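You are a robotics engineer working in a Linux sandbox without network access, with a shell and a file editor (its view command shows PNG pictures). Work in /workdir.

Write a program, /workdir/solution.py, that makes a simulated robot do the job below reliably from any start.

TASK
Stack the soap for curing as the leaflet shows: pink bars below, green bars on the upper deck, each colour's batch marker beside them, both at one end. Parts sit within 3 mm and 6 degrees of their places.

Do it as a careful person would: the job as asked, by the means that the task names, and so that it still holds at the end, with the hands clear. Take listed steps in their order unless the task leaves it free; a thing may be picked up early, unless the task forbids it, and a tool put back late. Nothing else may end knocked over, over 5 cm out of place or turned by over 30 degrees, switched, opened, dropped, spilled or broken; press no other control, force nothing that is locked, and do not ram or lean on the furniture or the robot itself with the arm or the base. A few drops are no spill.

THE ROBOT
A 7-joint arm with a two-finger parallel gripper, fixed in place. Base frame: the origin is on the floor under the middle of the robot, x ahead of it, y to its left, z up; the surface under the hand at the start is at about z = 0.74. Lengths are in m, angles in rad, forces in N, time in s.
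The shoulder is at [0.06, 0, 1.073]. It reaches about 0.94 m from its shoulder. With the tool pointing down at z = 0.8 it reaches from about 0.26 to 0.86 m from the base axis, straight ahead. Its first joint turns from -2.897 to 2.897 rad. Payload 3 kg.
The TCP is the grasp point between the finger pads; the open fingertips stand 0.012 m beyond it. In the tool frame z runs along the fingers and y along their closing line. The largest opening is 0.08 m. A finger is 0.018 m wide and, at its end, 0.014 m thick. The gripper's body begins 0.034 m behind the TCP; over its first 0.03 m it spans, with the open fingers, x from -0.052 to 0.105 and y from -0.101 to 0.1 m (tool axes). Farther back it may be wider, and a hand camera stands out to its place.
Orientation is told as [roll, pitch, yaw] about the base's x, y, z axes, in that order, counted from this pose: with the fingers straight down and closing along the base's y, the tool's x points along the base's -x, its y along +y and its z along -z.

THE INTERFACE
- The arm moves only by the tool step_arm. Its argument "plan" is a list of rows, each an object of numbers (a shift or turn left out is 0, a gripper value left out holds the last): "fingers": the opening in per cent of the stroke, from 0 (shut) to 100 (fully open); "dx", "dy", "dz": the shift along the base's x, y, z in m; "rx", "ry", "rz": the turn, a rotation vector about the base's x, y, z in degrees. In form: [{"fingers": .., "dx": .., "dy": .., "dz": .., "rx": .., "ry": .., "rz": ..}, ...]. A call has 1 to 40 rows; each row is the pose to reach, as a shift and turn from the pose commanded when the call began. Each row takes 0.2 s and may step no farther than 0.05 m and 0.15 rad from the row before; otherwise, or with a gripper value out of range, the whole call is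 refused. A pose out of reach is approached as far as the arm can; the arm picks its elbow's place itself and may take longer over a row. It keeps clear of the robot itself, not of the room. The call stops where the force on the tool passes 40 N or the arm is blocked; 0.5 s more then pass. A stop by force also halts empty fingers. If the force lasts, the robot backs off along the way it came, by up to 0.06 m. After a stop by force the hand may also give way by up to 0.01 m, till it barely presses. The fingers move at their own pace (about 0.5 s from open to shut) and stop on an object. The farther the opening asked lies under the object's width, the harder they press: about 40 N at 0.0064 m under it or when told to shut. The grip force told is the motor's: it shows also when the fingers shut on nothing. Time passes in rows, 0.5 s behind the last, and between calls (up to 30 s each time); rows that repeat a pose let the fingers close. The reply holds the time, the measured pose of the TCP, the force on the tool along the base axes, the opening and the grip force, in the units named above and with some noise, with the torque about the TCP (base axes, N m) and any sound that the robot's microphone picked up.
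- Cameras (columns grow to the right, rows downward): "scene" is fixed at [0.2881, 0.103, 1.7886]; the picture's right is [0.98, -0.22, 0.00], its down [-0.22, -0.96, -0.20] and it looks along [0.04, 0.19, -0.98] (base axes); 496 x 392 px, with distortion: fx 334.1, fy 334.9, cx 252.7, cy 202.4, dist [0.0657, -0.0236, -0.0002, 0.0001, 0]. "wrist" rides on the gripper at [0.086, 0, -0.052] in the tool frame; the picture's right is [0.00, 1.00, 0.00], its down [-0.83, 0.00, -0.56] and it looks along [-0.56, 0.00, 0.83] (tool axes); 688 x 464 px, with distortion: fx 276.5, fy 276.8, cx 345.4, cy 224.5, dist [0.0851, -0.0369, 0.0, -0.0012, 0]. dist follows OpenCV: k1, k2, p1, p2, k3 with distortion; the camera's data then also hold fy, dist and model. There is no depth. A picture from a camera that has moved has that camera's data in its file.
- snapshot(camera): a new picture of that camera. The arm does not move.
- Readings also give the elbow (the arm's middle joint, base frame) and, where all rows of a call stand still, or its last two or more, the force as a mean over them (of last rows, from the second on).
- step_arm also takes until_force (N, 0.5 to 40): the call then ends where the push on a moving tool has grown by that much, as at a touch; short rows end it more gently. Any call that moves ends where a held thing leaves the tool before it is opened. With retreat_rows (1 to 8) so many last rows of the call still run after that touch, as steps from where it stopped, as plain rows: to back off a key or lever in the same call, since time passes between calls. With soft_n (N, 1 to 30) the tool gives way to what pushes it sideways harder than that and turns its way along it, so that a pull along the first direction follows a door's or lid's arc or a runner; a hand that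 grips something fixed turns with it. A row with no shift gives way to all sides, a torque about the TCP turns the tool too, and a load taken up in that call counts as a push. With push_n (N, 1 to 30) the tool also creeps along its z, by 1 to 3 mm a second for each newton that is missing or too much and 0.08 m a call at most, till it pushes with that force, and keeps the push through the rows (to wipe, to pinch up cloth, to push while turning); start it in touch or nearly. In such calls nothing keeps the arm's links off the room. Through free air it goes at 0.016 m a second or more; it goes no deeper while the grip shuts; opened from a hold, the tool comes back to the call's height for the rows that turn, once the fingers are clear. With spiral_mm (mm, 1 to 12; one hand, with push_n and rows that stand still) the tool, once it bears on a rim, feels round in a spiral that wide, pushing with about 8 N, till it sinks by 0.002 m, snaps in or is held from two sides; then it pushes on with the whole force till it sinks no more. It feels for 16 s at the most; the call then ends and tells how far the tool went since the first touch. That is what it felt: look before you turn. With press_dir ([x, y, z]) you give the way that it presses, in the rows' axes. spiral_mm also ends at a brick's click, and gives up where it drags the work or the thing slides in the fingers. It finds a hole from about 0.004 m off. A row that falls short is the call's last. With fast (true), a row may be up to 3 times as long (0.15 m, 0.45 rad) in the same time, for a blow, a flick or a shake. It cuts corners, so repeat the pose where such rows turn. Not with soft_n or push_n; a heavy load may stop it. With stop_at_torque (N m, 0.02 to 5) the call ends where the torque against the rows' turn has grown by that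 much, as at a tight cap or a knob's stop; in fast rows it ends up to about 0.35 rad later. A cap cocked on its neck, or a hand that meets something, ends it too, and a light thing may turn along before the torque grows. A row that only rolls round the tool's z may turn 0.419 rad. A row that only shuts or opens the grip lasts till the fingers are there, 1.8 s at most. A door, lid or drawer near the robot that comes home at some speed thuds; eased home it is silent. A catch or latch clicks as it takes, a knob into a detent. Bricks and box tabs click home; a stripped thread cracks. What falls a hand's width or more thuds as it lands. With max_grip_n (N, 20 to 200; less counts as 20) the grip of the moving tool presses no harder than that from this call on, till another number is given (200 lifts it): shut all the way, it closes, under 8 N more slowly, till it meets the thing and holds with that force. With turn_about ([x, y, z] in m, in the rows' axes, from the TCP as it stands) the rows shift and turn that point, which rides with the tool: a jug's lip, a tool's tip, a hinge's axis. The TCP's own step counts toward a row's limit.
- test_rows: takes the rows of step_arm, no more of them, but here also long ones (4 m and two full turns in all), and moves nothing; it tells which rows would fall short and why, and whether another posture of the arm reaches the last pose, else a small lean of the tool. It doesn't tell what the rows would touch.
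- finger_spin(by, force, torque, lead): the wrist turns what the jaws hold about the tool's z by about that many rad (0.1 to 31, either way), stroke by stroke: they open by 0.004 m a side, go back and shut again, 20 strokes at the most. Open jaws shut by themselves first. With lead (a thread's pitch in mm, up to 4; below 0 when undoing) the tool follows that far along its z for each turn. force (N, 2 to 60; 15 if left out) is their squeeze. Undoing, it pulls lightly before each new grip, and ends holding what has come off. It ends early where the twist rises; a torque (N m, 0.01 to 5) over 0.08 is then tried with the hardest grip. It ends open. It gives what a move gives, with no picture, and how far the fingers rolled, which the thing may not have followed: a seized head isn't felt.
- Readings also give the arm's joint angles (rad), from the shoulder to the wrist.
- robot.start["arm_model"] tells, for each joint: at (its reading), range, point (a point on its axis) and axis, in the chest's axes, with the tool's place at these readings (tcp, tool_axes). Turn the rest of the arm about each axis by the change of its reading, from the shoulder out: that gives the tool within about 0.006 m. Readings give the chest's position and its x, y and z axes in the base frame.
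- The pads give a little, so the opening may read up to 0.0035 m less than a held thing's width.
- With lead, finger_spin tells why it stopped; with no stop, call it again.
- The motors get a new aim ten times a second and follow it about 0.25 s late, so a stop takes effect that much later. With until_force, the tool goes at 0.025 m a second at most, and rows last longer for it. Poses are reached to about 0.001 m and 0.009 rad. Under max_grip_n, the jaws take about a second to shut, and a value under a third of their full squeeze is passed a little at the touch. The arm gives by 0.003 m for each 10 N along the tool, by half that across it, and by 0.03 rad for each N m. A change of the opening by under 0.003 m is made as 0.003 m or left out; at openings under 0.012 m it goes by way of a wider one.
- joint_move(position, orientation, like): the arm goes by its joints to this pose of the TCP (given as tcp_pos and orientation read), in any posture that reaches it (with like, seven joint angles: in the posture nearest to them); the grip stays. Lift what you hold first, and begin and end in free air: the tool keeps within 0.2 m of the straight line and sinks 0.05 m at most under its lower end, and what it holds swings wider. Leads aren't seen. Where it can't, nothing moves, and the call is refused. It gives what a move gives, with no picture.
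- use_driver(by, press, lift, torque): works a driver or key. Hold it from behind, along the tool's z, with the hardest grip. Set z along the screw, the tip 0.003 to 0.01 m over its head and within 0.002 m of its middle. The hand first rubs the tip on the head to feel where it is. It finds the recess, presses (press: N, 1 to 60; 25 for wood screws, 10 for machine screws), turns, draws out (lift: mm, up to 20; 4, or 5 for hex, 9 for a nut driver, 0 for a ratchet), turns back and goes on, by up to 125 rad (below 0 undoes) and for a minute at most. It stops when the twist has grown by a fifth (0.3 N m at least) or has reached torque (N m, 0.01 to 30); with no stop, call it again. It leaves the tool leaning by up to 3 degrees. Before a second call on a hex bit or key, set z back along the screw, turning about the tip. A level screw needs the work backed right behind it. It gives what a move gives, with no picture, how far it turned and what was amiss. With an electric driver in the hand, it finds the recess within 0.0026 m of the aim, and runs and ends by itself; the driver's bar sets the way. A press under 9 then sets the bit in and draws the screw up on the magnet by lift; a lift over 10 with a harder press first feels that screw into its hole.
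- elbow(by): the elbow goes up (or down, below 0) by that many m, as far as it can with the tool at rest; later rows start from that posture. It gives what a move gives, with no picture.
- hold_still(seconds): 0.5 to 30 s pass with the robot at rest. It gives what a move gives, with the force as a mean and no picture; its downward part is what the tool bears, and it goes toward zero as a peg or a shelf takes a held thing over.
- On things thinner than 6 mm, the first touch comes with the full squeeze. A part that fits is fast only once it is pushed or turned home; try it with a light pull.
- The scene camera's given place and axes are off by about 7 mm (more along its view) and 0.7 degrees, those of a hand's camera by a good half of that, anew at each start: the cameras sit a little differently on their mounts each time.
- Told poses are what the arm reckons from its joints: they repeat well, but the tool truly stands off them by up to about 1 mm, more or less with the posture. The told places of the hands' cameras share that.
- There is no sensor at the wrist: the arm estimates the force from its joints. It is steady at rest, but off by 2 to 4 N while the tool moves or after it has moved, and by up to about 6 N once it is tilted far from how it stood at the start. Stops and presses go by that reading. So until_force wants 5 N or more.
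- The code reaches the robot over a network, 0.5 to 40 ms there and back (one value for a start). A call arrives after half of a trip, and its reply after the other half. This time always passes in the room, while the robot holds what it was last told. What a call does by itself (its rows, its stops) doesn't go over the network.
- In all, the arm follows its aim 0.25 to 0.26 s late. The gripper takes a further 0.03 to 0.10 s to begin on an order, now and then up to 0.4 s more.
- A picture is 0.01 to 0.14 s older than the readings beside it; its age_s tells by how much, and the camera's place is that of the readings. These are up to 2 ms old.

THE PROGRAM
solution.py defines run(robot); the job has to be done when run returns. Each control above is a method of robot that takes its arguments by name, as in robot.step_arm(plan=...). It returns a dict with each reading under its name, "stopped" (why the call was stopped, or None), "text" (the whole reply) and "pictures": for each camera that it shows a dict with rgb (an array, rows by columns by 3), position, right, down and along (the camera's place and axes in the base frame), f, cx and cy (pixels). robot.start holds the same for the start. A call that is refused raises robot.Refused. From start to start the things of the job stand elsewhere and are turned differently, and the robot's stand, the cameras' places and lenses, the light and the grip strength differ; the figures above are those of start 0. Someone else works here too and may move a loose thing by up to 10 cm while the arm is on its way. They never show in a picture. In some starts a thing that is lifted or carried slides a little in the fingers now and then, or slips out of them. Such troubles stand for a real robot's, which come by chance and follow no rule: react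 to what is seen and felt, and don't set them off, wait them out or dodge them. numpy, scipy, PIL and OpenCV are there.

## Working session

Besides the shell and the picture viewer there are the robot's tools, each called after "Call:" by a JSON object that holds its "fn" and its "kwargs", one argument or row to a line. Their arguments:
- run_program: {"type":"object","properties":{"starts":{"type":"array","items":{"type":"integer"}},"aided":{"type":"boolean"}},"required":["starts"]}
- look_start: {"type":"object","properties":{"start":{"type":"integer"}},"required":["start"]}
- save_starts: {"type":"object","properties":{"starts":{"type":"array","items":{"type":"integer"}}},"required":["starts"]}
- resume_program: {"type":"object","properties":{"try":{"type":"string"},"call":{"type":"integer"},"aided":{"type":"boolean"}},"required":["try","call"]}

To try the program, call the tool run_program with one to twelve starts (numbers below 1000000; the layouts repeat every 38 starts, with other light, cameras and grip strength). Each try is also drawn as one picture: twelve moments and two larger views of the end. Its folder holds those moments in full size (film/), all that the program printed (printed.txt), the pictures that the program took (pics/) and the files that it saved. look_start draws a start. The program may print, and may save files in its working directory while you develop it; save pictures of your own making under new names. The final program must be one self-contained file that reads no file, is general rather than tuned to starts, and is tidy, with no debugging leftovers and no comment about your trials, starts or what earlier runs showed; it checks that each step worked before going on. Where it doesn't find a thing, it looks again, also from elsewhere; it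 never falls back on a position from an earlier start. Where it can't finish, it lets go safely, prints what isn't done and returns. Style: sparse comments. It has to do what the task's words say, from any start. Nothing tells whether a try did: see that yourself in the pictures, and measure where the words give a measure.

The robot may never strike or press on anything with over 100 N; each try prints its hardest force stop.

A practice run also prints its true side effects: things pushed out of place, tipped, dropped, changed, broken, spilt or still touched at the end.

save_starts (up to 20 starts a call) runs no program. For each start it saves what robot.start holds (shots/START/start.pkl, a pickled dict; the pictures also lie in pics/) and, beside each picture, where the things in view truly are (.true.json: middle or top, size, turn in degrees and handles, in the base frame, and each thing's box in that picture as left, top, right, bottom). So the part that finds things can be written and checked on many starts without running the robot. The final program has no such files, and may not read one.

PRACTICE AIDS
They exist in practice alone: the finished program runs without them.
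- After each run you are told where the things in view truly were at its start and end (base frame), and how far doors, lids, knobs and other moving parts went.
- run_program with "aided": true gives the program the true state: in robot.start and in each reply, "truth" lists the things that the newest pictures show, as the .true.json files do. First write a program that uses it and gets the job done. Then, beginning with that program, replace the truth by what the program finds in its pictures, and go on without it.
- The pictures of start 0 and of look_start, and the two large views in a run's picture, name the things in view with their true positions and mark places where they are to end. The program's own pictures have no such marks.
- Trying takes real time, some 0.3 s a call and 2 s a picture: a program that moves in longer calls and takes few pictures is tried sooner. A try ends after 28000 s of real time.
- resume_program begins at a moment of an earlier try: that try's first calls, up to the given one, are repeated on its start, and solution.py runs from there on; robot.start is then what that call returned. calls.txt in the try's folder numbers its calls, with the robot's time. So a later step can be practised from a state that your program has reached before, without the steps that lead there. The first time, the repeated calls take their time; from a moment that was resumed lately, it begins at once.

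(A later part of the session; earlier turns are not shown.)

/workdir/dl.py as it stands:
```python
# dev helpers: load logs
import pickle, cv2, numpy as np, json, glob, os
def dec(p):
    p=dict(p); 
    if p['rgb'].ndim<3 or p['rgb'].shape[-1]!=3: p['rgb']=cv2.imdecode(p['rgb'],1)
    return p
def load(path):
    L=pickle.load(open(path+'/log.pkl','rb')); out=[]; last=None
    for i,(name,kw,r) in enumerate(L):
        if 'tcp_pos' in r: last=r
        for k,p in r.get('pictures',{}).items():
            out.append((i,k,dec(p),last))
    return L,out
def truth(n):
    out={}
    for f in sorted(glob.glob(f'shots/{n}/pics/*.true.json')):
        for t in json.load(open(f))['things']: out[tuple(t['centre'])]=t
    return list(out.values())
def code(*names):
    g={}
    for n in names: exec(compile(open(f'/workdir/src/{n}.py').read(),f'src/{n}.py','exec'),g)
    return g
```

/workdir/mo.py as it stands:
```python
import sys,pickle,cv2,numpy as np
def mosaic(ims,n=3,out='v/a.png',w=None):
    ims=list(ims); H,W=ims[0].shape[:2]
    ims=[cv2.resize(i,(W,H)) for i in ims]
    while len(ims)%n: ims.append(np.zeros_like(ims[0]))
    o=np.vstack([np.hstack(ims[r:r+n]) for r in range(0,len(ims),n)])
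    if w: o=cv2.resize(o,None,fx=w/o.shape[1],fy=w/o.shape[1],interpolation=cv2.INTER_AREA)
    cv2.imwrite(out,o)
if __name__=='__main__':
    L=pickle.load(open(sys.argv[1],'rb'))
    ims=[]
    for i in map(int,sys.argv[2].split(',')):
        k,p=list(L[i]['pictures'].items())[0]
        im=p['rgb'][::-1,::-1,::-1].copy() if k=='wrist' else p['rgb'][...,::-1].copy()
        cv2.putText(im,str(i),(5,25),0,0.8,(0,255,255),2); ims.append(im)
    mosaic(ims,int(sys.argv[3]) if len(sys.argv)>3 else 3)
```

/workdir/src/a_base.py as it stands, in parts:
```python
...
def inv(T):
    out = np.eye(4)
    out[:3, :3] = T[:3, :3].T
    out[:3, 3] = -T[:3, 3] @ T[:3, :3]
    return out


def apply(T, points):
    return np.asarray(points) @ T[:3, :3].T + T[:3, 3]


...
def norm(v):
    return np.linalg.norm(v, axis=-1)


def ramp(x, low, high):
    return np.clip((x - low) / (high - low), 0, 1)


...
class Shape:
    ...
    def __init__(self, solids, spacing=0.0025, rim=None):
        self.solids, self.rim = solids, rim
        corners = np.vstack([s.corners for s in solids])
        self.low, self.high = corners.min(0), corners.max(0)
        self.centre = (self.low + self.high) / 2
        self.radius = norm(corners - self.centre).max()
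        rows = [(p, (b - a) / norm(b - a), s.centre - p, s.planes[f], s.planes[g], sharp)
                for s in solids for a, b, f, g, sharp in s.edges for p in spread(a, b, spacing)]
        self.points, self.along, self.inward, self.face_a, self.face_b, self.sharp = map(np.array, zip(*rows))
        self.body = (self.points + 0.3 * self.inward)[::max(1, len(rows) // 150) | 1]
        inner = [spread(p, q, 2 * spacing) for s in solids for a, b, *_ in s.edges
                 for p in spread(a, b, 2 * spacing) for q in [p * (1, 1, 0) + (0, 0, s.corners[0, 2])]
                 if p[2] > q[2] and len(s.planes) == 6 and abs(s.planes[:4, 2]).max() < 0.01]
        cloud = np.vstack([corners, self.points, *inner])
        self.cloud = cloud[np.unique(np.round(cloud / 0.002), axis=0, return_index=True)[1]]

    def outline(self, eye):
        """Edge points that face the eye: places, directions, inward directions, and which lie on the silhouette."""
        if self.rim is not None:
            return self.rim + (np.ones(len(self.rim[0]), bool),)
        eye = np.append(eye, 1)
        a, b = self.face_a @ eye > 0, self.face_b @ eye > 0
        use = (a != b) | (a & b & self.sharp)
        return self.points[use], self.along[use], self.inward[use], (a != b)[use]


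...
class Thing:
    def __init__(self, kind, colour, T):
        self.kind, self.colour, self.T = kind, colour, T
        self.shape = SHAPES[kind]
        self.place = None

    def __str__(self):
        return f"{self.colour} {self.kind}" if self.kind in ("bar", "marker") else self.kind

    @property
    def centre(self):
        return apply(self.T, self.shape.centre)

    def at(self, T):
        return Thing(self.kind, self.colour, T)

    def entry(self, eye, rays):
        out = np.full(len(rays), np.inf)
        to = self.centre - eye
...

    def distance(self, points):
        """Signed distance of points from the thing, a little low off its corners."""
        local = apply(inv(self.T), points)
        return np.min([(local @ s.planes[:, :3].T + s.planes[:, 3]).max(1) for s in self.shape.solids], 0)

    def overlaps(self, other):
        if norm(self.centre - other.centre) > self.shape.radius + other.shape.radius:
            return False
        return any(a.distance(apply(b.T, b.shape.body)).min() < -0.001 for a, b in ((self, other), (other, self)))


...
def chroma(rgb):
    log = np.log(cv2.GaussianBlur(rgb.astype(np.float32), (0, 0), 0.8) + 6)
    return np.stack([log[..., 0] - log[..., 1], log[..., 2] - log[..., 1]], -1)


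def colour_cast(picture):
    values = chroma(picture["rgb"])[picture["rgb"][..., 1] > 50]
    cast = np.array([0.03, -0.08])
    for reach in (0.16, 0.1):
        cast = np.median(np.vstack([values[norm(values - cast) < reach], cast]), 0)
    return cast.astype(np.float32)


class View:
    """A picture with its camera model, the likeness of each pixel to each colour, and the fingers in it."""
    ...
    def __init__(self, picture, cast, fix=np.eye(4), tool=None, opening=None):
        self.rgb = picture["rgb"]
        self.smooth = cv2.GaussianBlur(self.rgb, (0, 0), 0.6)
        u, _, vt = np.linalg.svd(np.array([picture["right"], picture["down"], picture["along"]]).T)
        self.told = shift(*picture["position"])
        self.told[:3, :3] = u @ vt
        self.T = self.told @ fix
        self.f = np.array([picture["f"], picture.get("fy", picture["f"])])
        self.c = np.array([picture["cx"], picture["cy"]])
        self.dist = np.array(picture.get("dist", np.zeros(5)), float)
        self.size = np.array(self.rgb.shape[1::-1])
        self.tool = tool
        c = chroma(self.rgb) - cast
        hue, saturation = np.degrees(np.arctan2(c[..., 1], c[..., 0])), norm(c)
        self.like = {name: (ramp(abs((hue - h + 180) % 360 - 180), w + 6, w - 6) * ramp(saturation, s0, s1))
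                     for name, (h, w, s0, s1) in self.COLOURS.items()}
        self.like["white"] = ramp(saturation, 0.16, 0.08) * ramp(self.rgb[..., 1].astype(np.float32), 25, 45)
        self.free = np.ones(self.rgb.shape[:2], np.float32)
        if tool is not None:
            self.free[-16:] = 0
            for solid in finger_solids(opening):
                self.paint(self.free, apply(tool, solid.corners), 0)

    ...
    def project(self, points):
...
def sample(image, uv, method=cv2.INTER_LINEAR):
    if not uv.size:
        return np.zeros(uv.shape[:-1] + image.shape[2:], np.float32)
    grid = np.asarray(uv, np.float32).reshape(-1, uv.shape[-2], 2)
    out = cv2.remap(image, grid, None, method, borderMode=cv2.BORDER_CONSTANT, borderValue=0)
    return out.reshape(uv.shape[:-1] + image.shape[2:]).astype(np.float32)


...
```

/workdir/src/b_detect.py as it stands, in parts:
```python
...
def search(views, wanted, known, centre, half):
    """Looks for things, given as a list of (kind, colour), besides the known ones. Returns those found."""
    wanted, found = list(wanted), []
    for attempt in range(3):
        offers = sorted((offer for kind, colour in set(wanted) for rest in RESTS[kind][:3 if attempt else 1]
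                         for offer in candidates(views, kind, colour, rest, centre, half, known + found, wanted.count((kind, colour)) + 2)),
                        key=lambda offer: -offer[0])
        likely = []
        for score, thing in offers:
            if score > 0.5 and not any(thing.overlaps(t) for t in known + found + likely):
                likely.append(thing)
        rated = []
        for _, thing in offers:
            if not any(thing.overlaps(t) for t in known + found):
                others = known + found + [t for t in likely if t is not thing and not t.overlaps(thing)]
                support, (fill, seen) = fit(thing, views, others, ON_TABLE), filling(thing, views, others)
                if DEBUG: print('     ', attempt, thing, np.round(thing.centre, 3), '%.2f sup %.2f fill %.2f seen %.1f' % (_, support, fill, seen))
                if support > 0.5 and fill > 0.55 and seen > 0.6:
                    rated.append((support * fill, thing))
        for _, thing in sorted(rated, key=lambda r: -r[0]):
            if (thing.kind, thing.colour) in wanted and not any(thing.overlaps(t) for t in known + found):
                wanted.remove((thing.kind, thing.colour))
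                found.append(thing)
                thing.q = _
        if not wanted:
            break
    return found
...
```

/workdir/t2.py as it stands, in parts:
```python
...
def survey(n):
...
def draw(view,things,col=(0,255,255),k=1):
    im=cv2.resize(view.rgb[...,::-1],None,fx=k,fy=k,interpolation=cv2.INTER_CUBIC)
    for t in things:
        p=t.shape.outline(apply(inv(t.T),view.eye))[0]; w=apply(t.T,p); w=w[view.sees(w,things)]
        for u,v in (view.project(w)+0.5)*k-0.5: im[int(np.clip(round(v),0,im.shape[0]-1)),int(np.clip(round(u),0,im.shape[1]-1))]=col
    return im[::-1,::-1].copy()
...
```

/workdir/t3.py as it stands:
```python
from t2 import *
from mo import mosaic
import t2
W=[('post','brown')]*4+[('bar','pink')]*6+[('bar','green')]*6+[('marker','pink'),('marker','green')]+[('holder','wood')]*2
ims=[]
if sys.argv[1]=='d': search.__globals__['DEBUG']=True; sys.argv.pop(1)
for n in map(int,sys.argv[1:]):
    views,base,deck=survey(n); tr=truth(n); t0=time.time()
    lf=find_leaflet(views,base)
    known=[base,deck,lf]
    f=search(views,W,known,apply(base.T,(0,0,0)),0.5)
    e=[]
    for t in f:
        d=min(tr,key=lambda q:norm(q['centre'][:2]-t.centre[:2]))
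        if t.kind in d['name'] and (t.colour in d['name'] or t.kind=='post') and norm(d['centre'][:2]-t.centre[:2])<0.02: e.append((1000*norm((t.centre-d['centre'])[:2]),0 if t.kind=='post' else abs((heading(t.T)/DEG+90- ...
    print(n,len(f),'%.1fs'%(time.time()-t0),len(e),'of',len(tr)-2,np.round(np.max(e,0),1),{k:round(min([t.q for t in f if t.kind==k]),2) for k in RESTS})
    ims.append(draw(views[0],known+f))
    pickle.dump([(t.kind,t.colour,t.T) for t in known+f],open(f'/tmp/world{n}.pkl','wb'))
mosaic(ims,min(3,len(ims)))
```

```bash
cd /workdir && sed -i 's/round(min(\[t.q for t in f if t.kind==k\]),2)/(lambda a:(len(a),float(round(min(a+[9]),2))))([t.q for t in f if t.kind==k])/' t3.py && python t3.py 0 2 3 5 6 7 9 10 13 14 17 18
```

```text
0 18 8.5s 14 of 14 [1.9 0.5] {'bar': (12, 0.51), 'marker': (2, 0.43), 'post': (4, 0.71), 'holder': (0, 9.0)}
2 18 5.8s 14 of 14 [1.4 0.7] {'bar': (12, 0.47), 'marker': (2, 0.34), 'post': (4, 0.58), 'holder': (0, 9.0)}
3 18 6.2s 14 of 14 [1.1 1.9] {'bar': (12, 0.52), 'marker': (2, 0.57), 'post': (4, 0.64), 'holder': (0, 9.0)}
5 17 10.3s 13 of 14 [2.3 1.8] {'bar': (11, 0.48), 'marker': (2, 0.44), 'post': (4, 0.55), 'holder': (0, 9.0)}
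6 18 7.9s 14 of 14 [2.6 1.7] {'bar': (12, 0.49), 'marker': (2, 0.34), 'post': (4, 0.58), 'holder': (0, 9.0)}
7 17 13.1s 13 of 14 [2.4 0.4] {'bar': (11, 0.55), 'marker': (2, 0.36), 'post': (4, 0.55), 'holder': (0, 9.0)}
9 18 6.7s 14 of 14 [2.  0.9] {'bar': (12, 0.59), 'marker': (2, 0.44), 'post': (4, 0.52), 'holder': (0, 9.0)}
10 18 8.6s 14 of 14 [1.4 0.6] {'bar': (12, 0.61), 'marker': (2, 0.51), 'post': (4, 0.72), 'holder': (0, 9.0)}
13 18 6.8s 14 of 14 [1.9 0.9] {'bar': (12, 0.58), 'marker': (2, 0.51), 'post': (4, 0.66), 'holder': (0, 9.0)}
14 18 8.4s 14 of 14 [2.3 1.4] {'bar': (12, 0.51), 'marker': (2, 0.5), 'post': (4, 0.72), 'holder': (0, 9.0)}
17 18 6.2s 14 of 14 [1.8 0.8] {'bar': (12, 0.6), 'marker': (2, 0.51), 'post': (4, 0.65), 'holder': (0, 9.0)}
18 18 6.4s 14 of 14 [1.5 0.9] {'bar': (12, 0.5), 'marker': (2, 0.43), 'post': (4, 0.53), 'holder': (0, 9.0)}
```

```bash
cd /workdir && python - <<'EOF'
s=open('src/a_base.py').read()
s=s.replace("""return any(a.distance(apply(b.T, b.shape.body)).min() < -0.001 for""","""return any((a.distance(apply(b.T, b.shape.body)) < -0.001).mean() > 0.025 for""")
s=s.replace("""        self.body = (self.points + 0.3 * self.inward)[::max(1, len(rows) // 150) | 1]
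""","""        cells = np.random.default_rng(0).uniform(self.low, self.high, (4000, 3))
        self.body = cells[self.distance(cells) < -0.0015][:150]
""")
s=s.replace("""    def outline(self, eye):
""","""    def distance(self, points):
        \"\"\"Signed distance of points from the shape, a little low off its corners.\"\"\"
        return np.min([(points @ s.planes[:, :3].T + s.planes[:, 3]).max(1) for s in self.solids], 0)

    def outline(self, eye):
""")
s=s.replace("""        \"\"\"Signed distance of points from the thing, a little low off its corners.\"\"\"
        local = apply(inv(self.T), points)
        return np.min([(local @ s.planes[:, :3].T + s.planes[:, 3]).max(1) for s in self.shape.solids], 0)
""","""        return self.shape.distance(apply(inv(self.T), points))
""")
s=s.replace(".mean() > 0.025",".mean() > 0.04")
open('src/a_base.py','w').write(s)
EOF
python t3.py d 5 7 | grep -v "^      0 .*\(post\|marker\)" | cut -c1-150 | head -120
```

```text
      0 green bar [0.534 0.223 0.773] 0.96 sup 0.54 fill 0.82 seen 3.4
      0 green bar [0.397 0.153 0.773] 0.96 sup 0.64 fill 0.85 seen 3.1
      0 green bar [0.481 0.056 0.773] 0.94 sup 0.57 fill 0.81 seen 2.1
      0 green bar [0.094 0.67  0.773] 0.92 sup 0.68 fill 0.85 seen 3.8
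      0 pink bar [0.15  0.618 0.773] 0.90 sup 0.74 fill 0.94 seen 4.2
      0 holder [0.614 0.306 0.748] 0.89 sup 0.75 fill 0.97 seen 5.3
      0 green bar [0.035 0.515 0.773] 0.88 sup 0.59 fill 0.85 seen 3.4
      0 green bar [0.182 0.576 0.773] 0.86 sup 0.64 fill 0.89 seen 5.9
      0 holder [0.226 0.693 0.748] 0.86 sup 0.66 fill 0.90 seen 5.4
      0 pink bar [0.592 0.191 0.773] 0.83 sup 0.75 fill 0.98 seen 3.9
      0 pink bar [0.441 0.102 0.773] 0.80 sup 0.62 fill 0.99 seen 2.4
      0 pink bar [0.098 0.486 0.773] 0.79 sup 0.69 fill 0.99 seen 4.0
      0 pink bar [0.497 0.25  0.773] 0.79 sup 0.71 fill 0.98 seen 5.4
      0 holder [0.628 0.292 0.748] 0.69 sup 0.63 fill 0.89 seen 4.9
      0 green bar [0.548 0.237 0.773] 0.68 sup 0.23 fill 0.73 seen 3.8
      0 green bar [0.077 0.658 0.773] 0.67 sup 0.43 fill 0.66 seen 4.1
      0 pink bar [0.137 0.602 0.773] 0.65 sup 0.40 fill 0.79 seen 4.2
      0 pink bar [0.161 0.634 0.773] 0.64 sup 0.37 fill 0.88 seen 4.3
      0 pink bar [0.585 0.172 0.773] 0.58 sup 0.38 fill 0.77 seen 3.8
      1 pink bar [0.031 0.579 0.773] 0.53 sup 0.24 fill 0.71 seen 2.8
      1 pink bar [0.015 0.597 0.753] 0.52 sup 0.14 fill 0.67 seen 3.3
      1 pink bar [0.116 0.468 0.773] 0.46 sup 0.39 fill 0.52 seen 3.4
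      1 pink bar [0.036 0.603 0.753] 0.42 sup 0.13 fill 0.63 seen 3.6
      1 pink bar [0.57  0.202 0.773] 0.41 sup 0.35 fill 0.39 seen 3.2
      1 pink bar [0.029 0.578 0.753] 0.41 sup 0.17 fill 0.56 seen 2.6
      2 pink bar [0.031 0.579 0.773] 0.53 sup 0.24 fill 0.71 seen 2.8
      2 pink bar [0.015 0.597 0.753] 0.52 sup 0.14 fill 0.67 seen 3.3
      2 pink bar [0.116 0.468 0.773] 0.46 sup 0.39 fill 0.52 seen 3.4
      2 pink bar [0.036 0.603 0.753] 0.42 sup 0.13 fill 0.63 seen 3.6
      2 pink bar [0.57  0.202 0.773] 0.41 sup 0.35 fill 0.39 seen 3.2
      2 pink bar [0.029 0.578 0.753] 0.41 sup 0.17 fill 0.56 seen 2.6
5 19 9.5s 13 of 14 [2.4 1.8] {'bar': (11, 0.44), 'marker': (2, 0.59), 'post': (4, 0.72), 'holder': (2, 0.6)}
      0 green bar [0.182 0.676 0.773] 0.92 sup 0.77 fill 0.76 seen 3.4
      0 green bar [0.121 0.52  0.773] 0.91 sup 0.64 fill 0.76 seen 3.1
      0 holder [0.685 0.304 0.748] 0.91 sup 0.70 fill 0.96 seen 5.6
      0 green bar [0.609 0.22  0.773] 0.89 sup 0.63 fill 0.88 seen 4.5
      0 green bar [0.461 0.191 0.773] 0.89 sup 0.64 fill 0.87 seen 4.0
      0 green bar [0.27  0.573 0.773] 0.88 sup 0.70 fill 0.89 seen 5.6
      0 green bar [0.546 0.062 0.773] 0.88 sup 0.70 fill 0.93 seen 3.4
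      0 pink bar [0.651 0.176 0.773] 0.85 sup 0.78 fill 0.94 seen 3.6
      0 holder [0.299 0.69  0.748] 0.84 sup 0.60 fill 0.87 seen 4.4
      0 pink bar [0.176 0.497 0.773] 0.82 sup 0.73 fill 0.98 seen 4.2
      0 pink bar [0.513 0.159 0.773] 0.78 sup 0.65 fill 0.96 seen 3.4
      0 pink bar [0.224 0.615 0.773] 0.77 sup 0.80 fill 0.94 seen 3.5
      0 pink bar [0.566 0.264 0.773] 0.75 sup 0.69 fill 0.99 seen 7.0
      0 green bar [0.527 0.066 0.773] 0.71 sup 0.39 fill 0.78 seen 3.3
      0 holder [0.701 0.288 0.748] 0.68 sup 0.55 fill 0.84 seen 5.4
      0 green bar [0.194 0.691 0.773] 0.67 sup 0.37 fill 0.74 seen 3.4
      0 pink bar [0.633 0.168 0.773] 0.63 sup 0.31 fill 0.76 seen 3.8
      0 pink bar [0.672 0.184 0.773] 0.58 sup 0.33 fill 0.90 seen 3.4
      0 pink bar [0.239 0.627 0.773] 0.53 sup 0.39 fill 0.91 seen 3.4
      1 green marker [0.742 0.293 0.766] 0.89 sup 0.72 fill 0.87 seen 3.7
      1 pink bar [0.499 0.569 0.784] 0.61 sup 0.11 fill 0.16 seen 4.3
      1 pink bar [0.489 0.585 0.784] 0.49 sup 0.07 fill 0.11 seen 4.2
      1 pink bar [0.489 0.171 0.773] 0.48 sup 0.30 fill 0.39 seen 2.2
      1 pink bar [0.081 0.574 0.753] 0.48 sup 0.15 fill 0.55 seen 2.9
      1 pink bar [0.095 0.554 0.773] 0.45 sup 0.22 fill 0.49 seen 3.0
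      1 green marker [-0.011  0.566  0.748] 0.42 sup 0.12 fill 0.69 seen 2.0
      1 green marker [0.95  0.362 0.748] 0.42 sup 0.24 fill 0.70 seen 3.7
      1 green marker [0.948 0.459 0.748] 0.41 sup 0.03 fill 0.62 seen 2.8
      1 pink bar [0.545 0.278 0.773] 0.41 sup 0.25 fill 0.47 seen 6.6
      1 pink bar [0.099 0.584 0.753] 0.32 sup 0.08 fill 0.49 seen 3.0
      1 pink bar [0.096 0.561 0.753] 0.31 sup 0.14 fill 0.50 seen 2.2
      2 pink bar [0.499 0.569 0.784] 0.61 sup 0.11 fill 0.16 seen 4.3
      2 pink bar [0.489 0.585 0.784] 0.49 sup 0.07 fill 0.11 seen 4.2
      2 pink bar [0.489 0.171 0.773] 0.48 sup 0.30 fill 0.39 seen 2.2
      2 pink bar [0.081 0.574 0.753] 0.48 sup 0.15 fill 0.55 seen 2.9
      2 pink bar [0.095 0.554 0.773] 0.45 sup 0.22 fill 0.49 seen 3.0
      2 pink bar [0.545 0.278 0.773] 0.41 sup 0.25 fill 0.47 seen 6.6
      2 pink bar [0.099 0.584 0.753] 0.32 sup 0.08 fill 0.49 seen 3.0
      2 pink bar [0.096 0.561 0.753] 0.31 sup 0.14 fill 0.50 seen 2.2
7 19 11.0s 13 of 14 [2.3 0.4] {'bar': (11, 0.48), 'marker': (2, 0.56), 'post': (4, 0.72), 'holder': (2, 0.52)}
```

View /workdir/v/a.png

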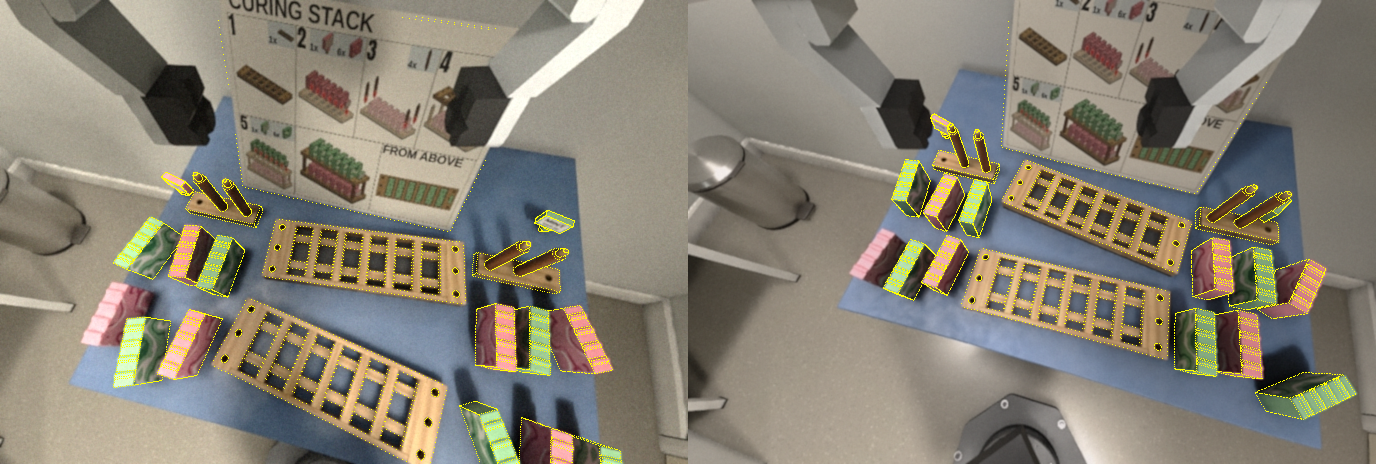

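```bash
cd /workdir && cat > t4.py <<'EOF'
from t2 import *
from mo import mosaic
ims=[]
for n in 5,7:
    views,base,deck=survey(n); tr=truth(n)
    L,P=load(f'runs/007_start{n}'); cast=colour_cast([p for i,k,p,l in P if k=='wrist'][0]); print(cast)
    t=min([t for t in tr if 'pink soap' in t['name']],key=lambda t:t['centre'][0])
    p=np.array(t['centre'])+(0,0,0.031)
    for v in views:
        uv=v.project(p[None])
        if sample(v.free,uv)[0]>0.9:
            c=sample(chroma(v.rgb)-cast,uv)[0]
            print(n,np.round(uv[0]),sample(v.smooth,uv)[0],'hue %.0f sat %.2f like %.2f'%(np.degrees(np.arctan2(c[1],c[0])),norm(c),sample(v.like['pink'],uv)[0]))
            u=uv[0].astype(int); im=cv2.copyMakeBorder(np.hstack([v.rgb[...,::-1]]),80,80,80,80,0)[u[1]:u[1]+160,u[0]:u[0]+160]
            lk=cv2.copyMakeBorder((v.like['pink']*255).astype('u1'),80,80,80,80,0)[u[1]:u[1]+160,u[0]:u[0]+160]
            ims.append(np.vstack([im,np.dstack([lk]*3)]))
mosaic(ims,8)
EOF
python t4.py
```

```text
[ 0.05673838 -0.12607288]
5 [582. 149.] [255. 225. 225.] hue 61 sat 0.15 like 0.00
5 [532. 233.] [255. 187. 190.] hue 30 sat 0.29 like 1.00
5 [367. 152.] [253. 219. 222.] hue 60 sat 0.16 like 0.00
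[ 0.05626488 -0.10076666]
7 [503. 211.] [240. 191. 199.] hue 41 sat 0.22 like 0.94
7 [492. 144.] [249. 210. 216.] hue 49 sat 0.17 like 0.19
7 [274.  70.] [237. 219. 223.] hue 80 sat 0.12 like 0.00
7 [473. 435.] [249. 214. 221.] hue 55 sat 0.16 like 0.00
```

View /workdir/v/a.png

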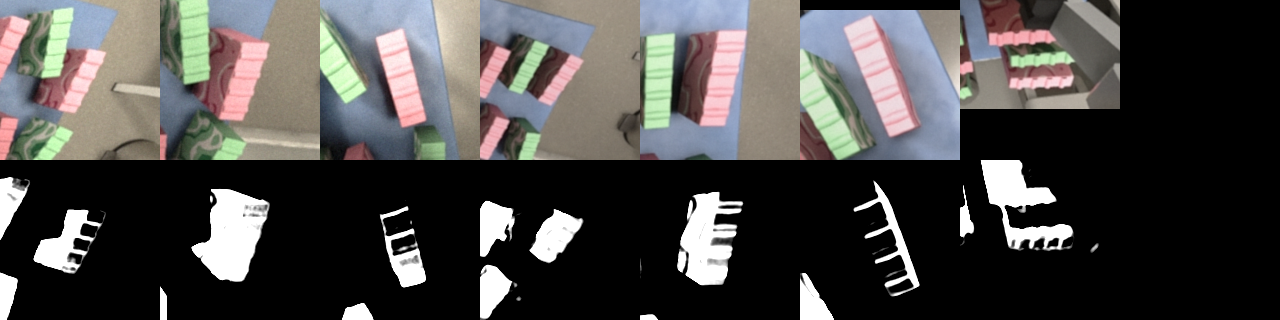

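```bash
cd /workdir && python - <<'EOF'
s=open('src/a_base.py').read()
a=s.index("        c = chroma(self.rgb) - cast\n"); b=s.index("        self.free = np.ones")
s=s[:a]+'''        raw = chroma(self.rgb)
        self.like = self.classify(raw - cast, self.COLOURS)
        # Overexposure washes out both the colour and the cast.
        glare = ramp(self.smooth.max(-1).astype(np.float32), 200, 232)
        for name, like in self.classify(2.2 * raw, ("pink", "green")).items():
            self.like[name] = np.maximum(self.like[name], glare * like)
        self.like["white"] = ramp(norm(raw - cast), 0.16, 0.08) * ramp(self.smooth[..., 1].astype(np.float32), 25, 45)
'''+s[b:]
s=s.replace('''    @property
    def eye(self):''','''    def classify(self, c, names):
        hue, saturation = np.degrees(np.arctan2(c[..., 1], c[..., 0])), norm(c)
        return {name: ramp(abs((hue - h + 180) % 360 - 180), w + 6, w - 6) * ramp(saturation, low, high)
                for name in names for h, w, low, high in [self.COLOURS[name]]}

    @property
    def eye(self):''')
open('src/a_base.py','w').write(s)
EOF
python t3.py 0 2 3 5 6 7 9 10 13 14 17 18
cat > t4.py <<'EOF'
from t2 import *
from mo import mosaic
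ims=[]
for n in 0,2,5,6,7,9,13,17,18:
    L,P=load(f'runs/007_start{n}'); p=[p for i,k,p,l in P if k=='scene'][0]; v=View(p,colour_cast(p))
    W=[Thing(*w) for w in pickle.load(open(f'/tmp/world{n}.pkl','rb'))]
    lf=[w for w in W if w.kind=='leaflet']
    im=draw(v,W[:3],k=3)[::-1,::-1]; u=(v.project(lf[0].centre)*3).astype(int)
    ims.append(cv2.copyMakeBorder(im,400,400,400,400,0)[u[1]+400-230:u[1]+400+230,u[0]+400-330:u[0]+400+330])
mosaic(ims,3)
EOF
python t4.py
```

```text
0 20 8.1s 14 of 14 [1.9 0.7] {'bar': (12, 0.44), 'marker': (2, 0.51), 'post': (4, 0.89), 'holder': (2, 0.66)}
2 20 5.7s 14 of 14 [1.4 0.7] {'bar': (12, 0.41), 'marker': (2, 0.5), 'post': (4, 0.8), 'holder': (2, 0.6)}
3 20 6.2s 14 of 14 [1.1 1.9] {'bar': (12, 0.43), 'marker': (2, 0.62), 'post': (4, 0.81), 'holder': (2, 0.62)}
5 20 6.0s 14 of 14 [2.4 1.9] {'bar': (12, 0.44), 'marker': (2, 0.59), 'post': (4, 0.72), 'holder': (2, 0.6)}
6 20 5.4s 14 of 14 [2.6 1.2] {'bar': (12, 0.45), 'marker': (2, 0.5), 'post': (4, 0.79), 'holder': (2, 0.6)}
7 20 7.7s 14 of 14 [2.4 0.5] {'bar': (12, 0.51), 'marker': (2, 0.56), 'post': (4, 0.72), 'holder': (2, 0.52)}
9 19 10.8s 13 of 14 [2.  0.9] {'bar': (12, 0.53), 'marker': (1, 0.62), 'post': (4, 0.69), 'holder': (2, 0.55)}
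10 20 5.4s 14 of 14 [1.4 0.6] {'bar': (12, 0.55), 'marker': (2, 0.53), 'post': (4, 0.91), 'holder': (2, 0.56)}
13 20 6.0s 14 of 14 [1.9 0.8] {'bar': (12, 0.52), 'marker': (2, 0.6), 'post': (4, 0.86), 'holder': (2, 0.59)}
14 20 5.9s 14 of 14 [2.3 1. ] {'bar': (12, 0.57), 'marker': (2, 0.65), 'post': (4, 0.86), 'holder': (2, 0.6)}
17 20 5.7s 14 of 14 [1.8 0.8] {'bar': (12, 0.58), 'marker': (2, 0.6), 'post': (4, 0.79), 'holder': (2, 0.61)}
18 20 5.9s 14 of 14 [1.5 0.9] {'bar': (12, 0.47), 'marker': (2, 0.52), 'post': (4, 0.72), 'holder': (2, 0.51)}
```

View /workdir/v/a.png

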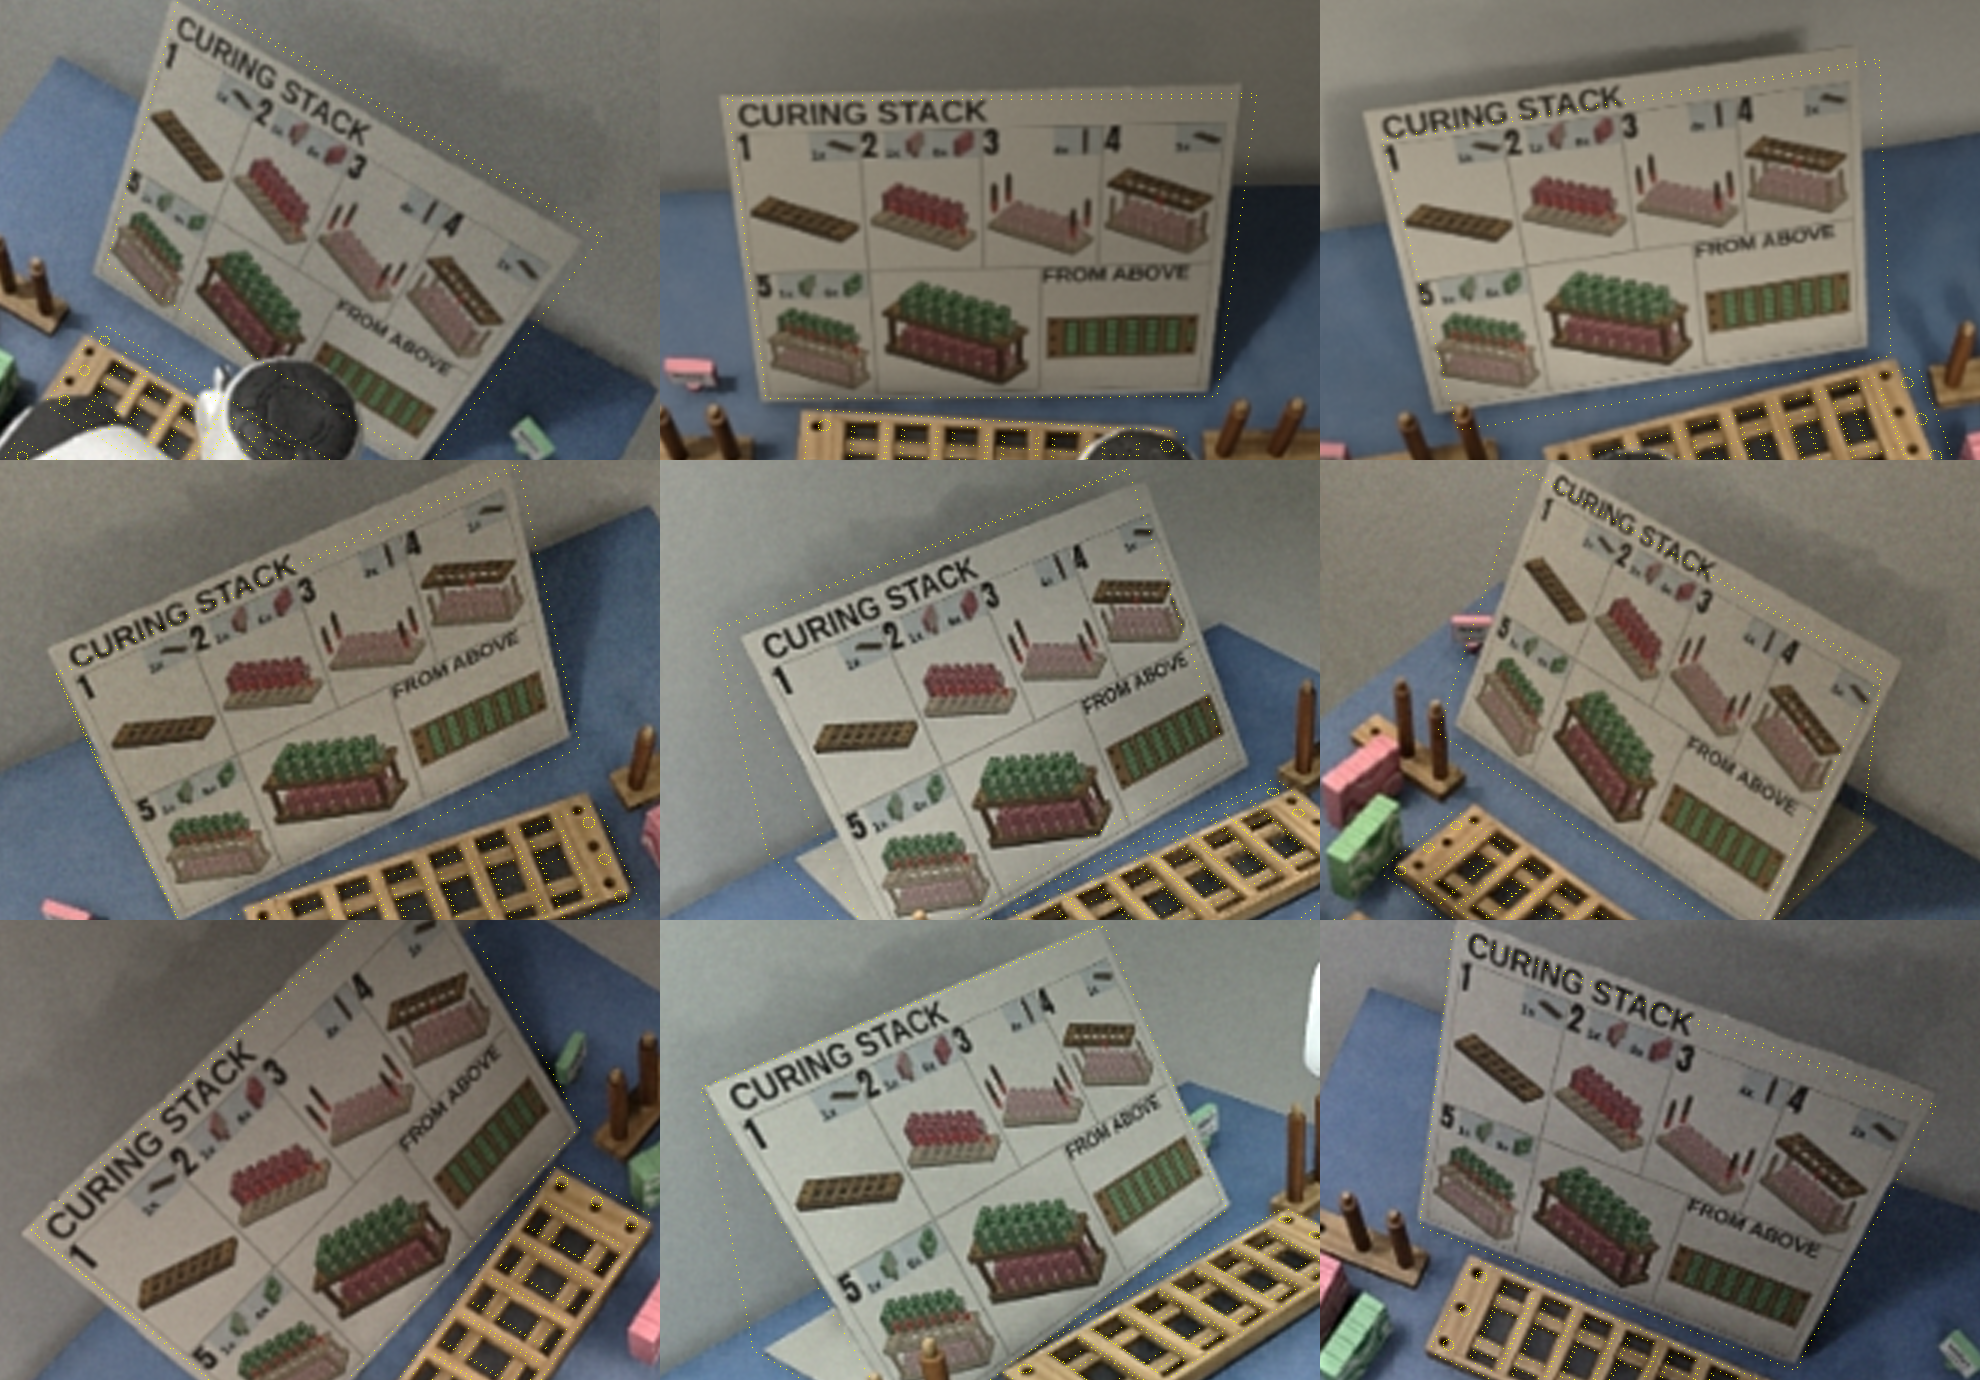

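```bash
cd /workdir && python t3.py d 9 | grep "pink marker" | head -8; cat > t4.py <<'EOF'
from t2 import *
for n in 5,6,7,14:
    W=[Thing(*w) for w in pickle.load(open(f'/tmp/world{n}.pkl','rb'))]; tr=truth(n)
    print(n,[ (t.kind[:2],)+tuple(map(float,np.round(1000*(t.centre-d['centre'])[:2],1))) for d in tr for t in [min([w for w in W if w.kind!='holder'],key=lambda w:norm(w.centre-d['centre']))]])
print([t for t in truth(9) if 'marker' in t['name']])
EOF
python t4.py
```

```text
      0 pink marker [0.008 0.771 0.766] 0.94 sup 0.67 fill 0.54 seen 4.4
      0 pink marker [0.618 0.306 0.766] 0.64 sup 0.35 fill 0.94 seen 3.0
      0 pink marker [0.114 0.318 0.766] 0.63 sup 0.26 fill 0.97 seen 2.6
      1 pink marker [0.008 0.771 0.766] 0.94 sup 0.67 fill 0.54 seen 4.4
      1 pink marker [0.135 0.356 0.766] 0.75 sup 0.20 fill 0.85 seen 3.3
      1 pink marker [0.137 0.376 0.766] 0.69 sup 0.20 fill 0.80 seen 3.6
      1 pink marker [0.254 0.106 0.748] 0.40 sup 0.21 fill 0.70 seen 1.0
      1 pink marker [0.834 0.617 0.748] 0.39 sup 0.00 fill 0.70 seen 1.0
5 [('ba', 0.6, 0.8), ('de', 0.6, 0.8), ('po', -0.3, 1.9), ('po', -0.0, 2.1), ('po', 0.5, 1.4), ('po', 1.8, 1.6), ('ba', 0.3, 1.3), ('ba', 0.5, 2.1), ('ba', 1.4, 1.2), ('ba', 0.6, 2.2), ('ba', 1.7, 1.3), ('ba', 1.0, 0.5), ('ma', -0.1, 1.2), ('ba', 0.2, 1.8), ('ba', 0.7, 0.6), ('ba', 1.0, 1.2)]
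6 [('ba', -1.0, -1.2), ('de', -0.7, -0.8), ('po', -1.3, -1.8), ('po', -1.4, -2.0), ('po', -1.5, -0.8), ('po', -2.1, -1.6), ('ba', -1.0, -0.8), ('ba', -0.8, -0.7), ('ba', -1.3, -1.1), ('ba', -0.5, -1.4), ('ba', -1.2, -1.0), ('ba', -1.2, -0.6), ('ma', -0.8, -1.4), ('ba', -1.4, -1.0), ('ba', -1.8, -0.1), ('ba', -1.5, -1.1)]
7 [('ba', 1.0, -1.0), ('de', 0.5, -0.1), ('po', 1.5, 0.1), ('po', 1.5, 0.2), ('po', 1.0, -0.5), ('po', 0.9, -0.2), ('ba', 0.9, -0.8), ('ba', 0.3, 0.3), ('ba', 0.5, -0.2), ('ba', 1.4, -0.4), ('ba', 0.3, -0.2), ('ba', 0.5, -0.3), ('ma', 1.6, -1.7), ('ba', 0.6, -0.1), ('ba', 0.3, -0.0), ('ba', 0.5, -0.6)]
14 [('ba', -0.5, 1.2), ('de', 0.2, 1.5), ('po', -0.2, 1.3), ('po', -0.5, 1.2), ('po', 0.3, 1.2), ('po', 0.3, 1.3), ('ba', -0.1, 1.3), ('ba', -1.2, 1.9), ('ba', 1.1, 1.6), ('ba', -0.3, 1.7), ('ba', 0.3, 1.1), ('ba', 0.9, 1.6), ('ma', -0.3, 2.1), ('ba', -0.7, 1.5), ('ba', 0.8, 1.6), ('ba', 1.7, 1.6)]
[{'name': 'pink batch marker', 'centre': [0.009, 0.77, 0.765], 'size': [0.044, 0.018, 0.051], 'yaw': 39.0, 'tilt': 0, 'foot_top_z': [0.74, 0.791], 'box': [694, 26, 716, 68]}]
```

```bash
cd /workdir && sed -i 's/ramp(norm(raw - cast), 0.16, 0.08)/ramp(norm(raw - cast), 0.2, 0.11)/' src/a_base.py && sed -i 's/support > 0.5 and fill > 0.55/support > 0.45 and fill > 0.45/' src/b_detect.py && python t3.py 9 0 && python - <<'EOF'
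import pickle,numpy as np
L=pickle.load(open('/workdir/runs/006_start4/log.pkl','rb'))
print(len(L), np.load('/workdir/x4.npy').round(4))
for i,r in enumerate(L[:62]):
    l=r.get('last',r); print(i,list(r['pictures']),np.round(l['tcp_pos'],3),np.round(l['orientation'],2),l['width'])
EOF
```

```text
9 20 7.3s 14 of 14 [2.  0.9] {'bar': (12, 0.53), 'marker': (2, 0.53), 'post': (4, 0.69), 'holder': (2, 0.55)}
0 20 9.0s 14 of 14 [1.9 0.6] {'bar': (12, 0.44), 'marker': (2, 0.52), 'post': (4, 0.89), 'holder': (2, 0.66)}
72 [-3.0000e-03  3.7000e-03 -3.5000e-03 -3.0000e-03 -7.0000e-03  3.9000e-03
 -0.0000e+00 -1.0000e-04 -1.0000e-04  5.6350e-01 -3.3700e-02 -1.5992e+00
  3.5390e-01 -5.2800e-02 -1.6478e+00  1.5690e-01  4.0000e-02  7.6790e-01
  7.5810e-01]
0 ['wrist'] [0.377 0.162 0.856] [0.   0.   0.08] 0.0799
1 ['wrist'] [0.377 0.162 0.796] [0.   0.   0.09] 0.044
2 ['wrist'] [0.377 0.162 0.796] [0.   0.   0.09] 0.0259
3 ['wrist'] [0.377 0.162 0.99 ] [0.   0.   0.09] 0.0259
4 ['wrist'] [0.566 0.082 0.838] [ 0.    0.   -0.03] 0.0259
5 ['wrist'] [0.567 0.081 0.816] [ 0.    0.   -0.03] 0.0259
6 ['wrist'] [0.567 0.082 0.867] [ 0.    0.   -0.03] 0.0309
7 ['wrist'] [0.355 0.31  0.856] [ 0.   -0.   -0.01] 0.0795
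8 ['wrist'] [0.356 0.31  0.796] [ 0.   -0.   -0.01] 0.0435
9 ['wrist'] [0.356 0.31  0.796] [ 0.   -0.   -0.01] 0.0259
10 ['wrist'] [0.355 0.31  0.99 ] [ 0.   -0.   -0.01] 0.0259
11 ['wrist'] [0.565 0.036 0.837] [ 0.   -0.   -0.02] 0.0259
12 ['wrist'] [0.566 0.036 0.816] [ 0.   -0.   -0.02] 0.0259
13 ['wrist'] [0.565 0.036 0.863] [ 0.   -0.   -0.02] 0.0309
14 ['wrist'] [0.763 0.284 0.84 ] [-0. -0. -0.] 0.0798
15 ['wrist'] [0.763 0.285 0.78 ] [ 0. -0. -0.] 0.0678
16 ['wrist'] [0.763 0.285 0.78 ] [ 0. -0. -0.] 0.0435
17 ['wrist'] [0.763 0.285 0.988] [ 0. -0. -0.] 0.0435
18 ['wrist'] [ 0.559 -0.191  0.817] [0.   0.   1.54] 0.0435
19 ['wrist'] [ 0.559 -0.191  0.795] [0.   0.   1.54] 0.0435
20 ['wrist'] [ 0.558 -0.191  0.844] [0.   0.   1.54] 0.0596
21 ['wrist'] [0.599 0.183 0.898] [ 0. -0.  0.] 0.0797
22 ['wrist'] [0.599 0.182 0.838] [ 0. -0.  0.] 0.0396
23 ['wrist'] [0.599 0.182 0.838] [ 0. -0.  0.] 0.0174
24 ['wrist'] [0.599 0.182 0.99 ] [ 0. -0.  0.] 0.0174
25 ['wrist'] [0.608 0.122 0.872] [-0.01  0.   -0.03] 0.0174
26 ['wrist'] [0.608 0.122 0.85 ] [-0.01  0.   -0.03] 0.0174
27 ['wrist'] [0.608 0.122 0.9  ] [-0.01  0.   -0.03] 0.0323
28 ['wrist'] [0.598 0.23  0.898] [ 0. -0.  0.] 0.0799
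29 ['wrist'] [0.598 0.23  0.838] [ 0. -0. -0.] 0.04
30 ['wrist'] [0.599 0.23  0.839] [ 0. -0.  0.] 0.0174
31 ['wrist'] [0.598 0.23  0.99 ] [ 0. -0.  0.] 0.0174
32 ['wrist'] [0.528 0.124 0.872] [ 0.   -0.   -0.03] 0.0174
33 ['wrist'] [0.528 0.124 0.85 ] [ 0.   -0.   -0.03] 0.0174
34 ['wrist'] [0.527 0.125 0.9  ] [ 0.   -0.   -0.03] 0.0323
35 ['wrist'] [ 0.598 -0.272  0.898] [-0. -0. -0.] 0.0799
36 ['wrist'] [ 0.598 -0.272  0.838] [-0. -0. -0.] 0.04
37 ['wrist'] [ 0.598 -0.272  0.838] [-0. -0. -0.] 0.0174
38 ['wrist'] [ 0.598 -0.272  0.99 ] [-0. -0. -0.] 0.0174
39 ['wrist'] [ 0.598 -0.191  0.872] [-0.   -0.   -0.03] 0.0174
40 ['wrist'] [ 0.598 -0.192  0.85 ] [-0.   -0.   -0.03] 0.0174
41 ['wrist'] [ 0.598 -0.192  0.9  ] [-0.   -0.   -0.03] 0.0323
42 ['wrist'] [ 0.599 -0.32   0.898] [ 0.  0. -0.] 0.0799
43 ['wrist'] [ 0.599 -0.32   0.838] [ 0.  0. -0.] 0.04
44 ['wrist'] [ 0.599 -0.32   0.838] [ 0.  0. -0.] 0.0174
45 ['wrist'] [ 0.598 -0.32   0.99 ] [ 0.  0. -0.] 0.0174
46 ['wrist'] [ 0.519 -0.19   0.872] [ 0.    0.   -0.03] 0.0174
47 ['wrist'] [ 0.519 -0.189  0.85 ] [ 0.    0.   -0.03] 0.0174
48 ['wrist'] [ 0.519 -0.19   0.9  ] [ 0.    0.   -0.03] 0.0323
49 ['wrist'] [ 0.354 -0.053  0.814] [ 0.    0.   -0.08] 0.0799
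50 ['wrist'] [ 0.354 -0.053  0.754] [ 0.    0.   -0.08] 0.0293
51 ['wrist'] [ 0.353 -0.053  0.754] [ 0.    0.   -0.08] 0.0157
52 ['wrist'] [ 0.353 -0.053  0.99 ] [ 0.    0.   -0.08] 0.0157
53 ['wrist'] [ 0.563 -0.034  0.898] [-0.   -0.   -0.03] 0.0155
54 ['wrist'] [ 0.564 -0.034  0.879] [ 0.   -0.   -0.03] 0.0155
55 ['wrist'] [ 0.563 -0.034  0.929] [-0.   -0.   -0.03] 0.0274
56 ['wrist'] [ 0.339 -0.397  0.855] [-0.    0.    0.68] 0.0797
57 ['wrist'] [ 0.339 -0.398  0.796] [-0.    0.    0.68] 0.0437
58 ['wrist'] [ 0.339 -0.398  0.796] [-0.    0.    0.68] 0.0258
59 ['wrist'] [ 0.338 -0.398  0.99 ] [-0.    0.    0.68] 0.0258
60 ['wrist'] [ 0.56  -0.149  0.951] [ 0.    0.   -0.02] 0.0258
61 ['wrist'] [ 0.56  -0.149  0.929] [ 0.    0.   -0.02] 0.0258
```

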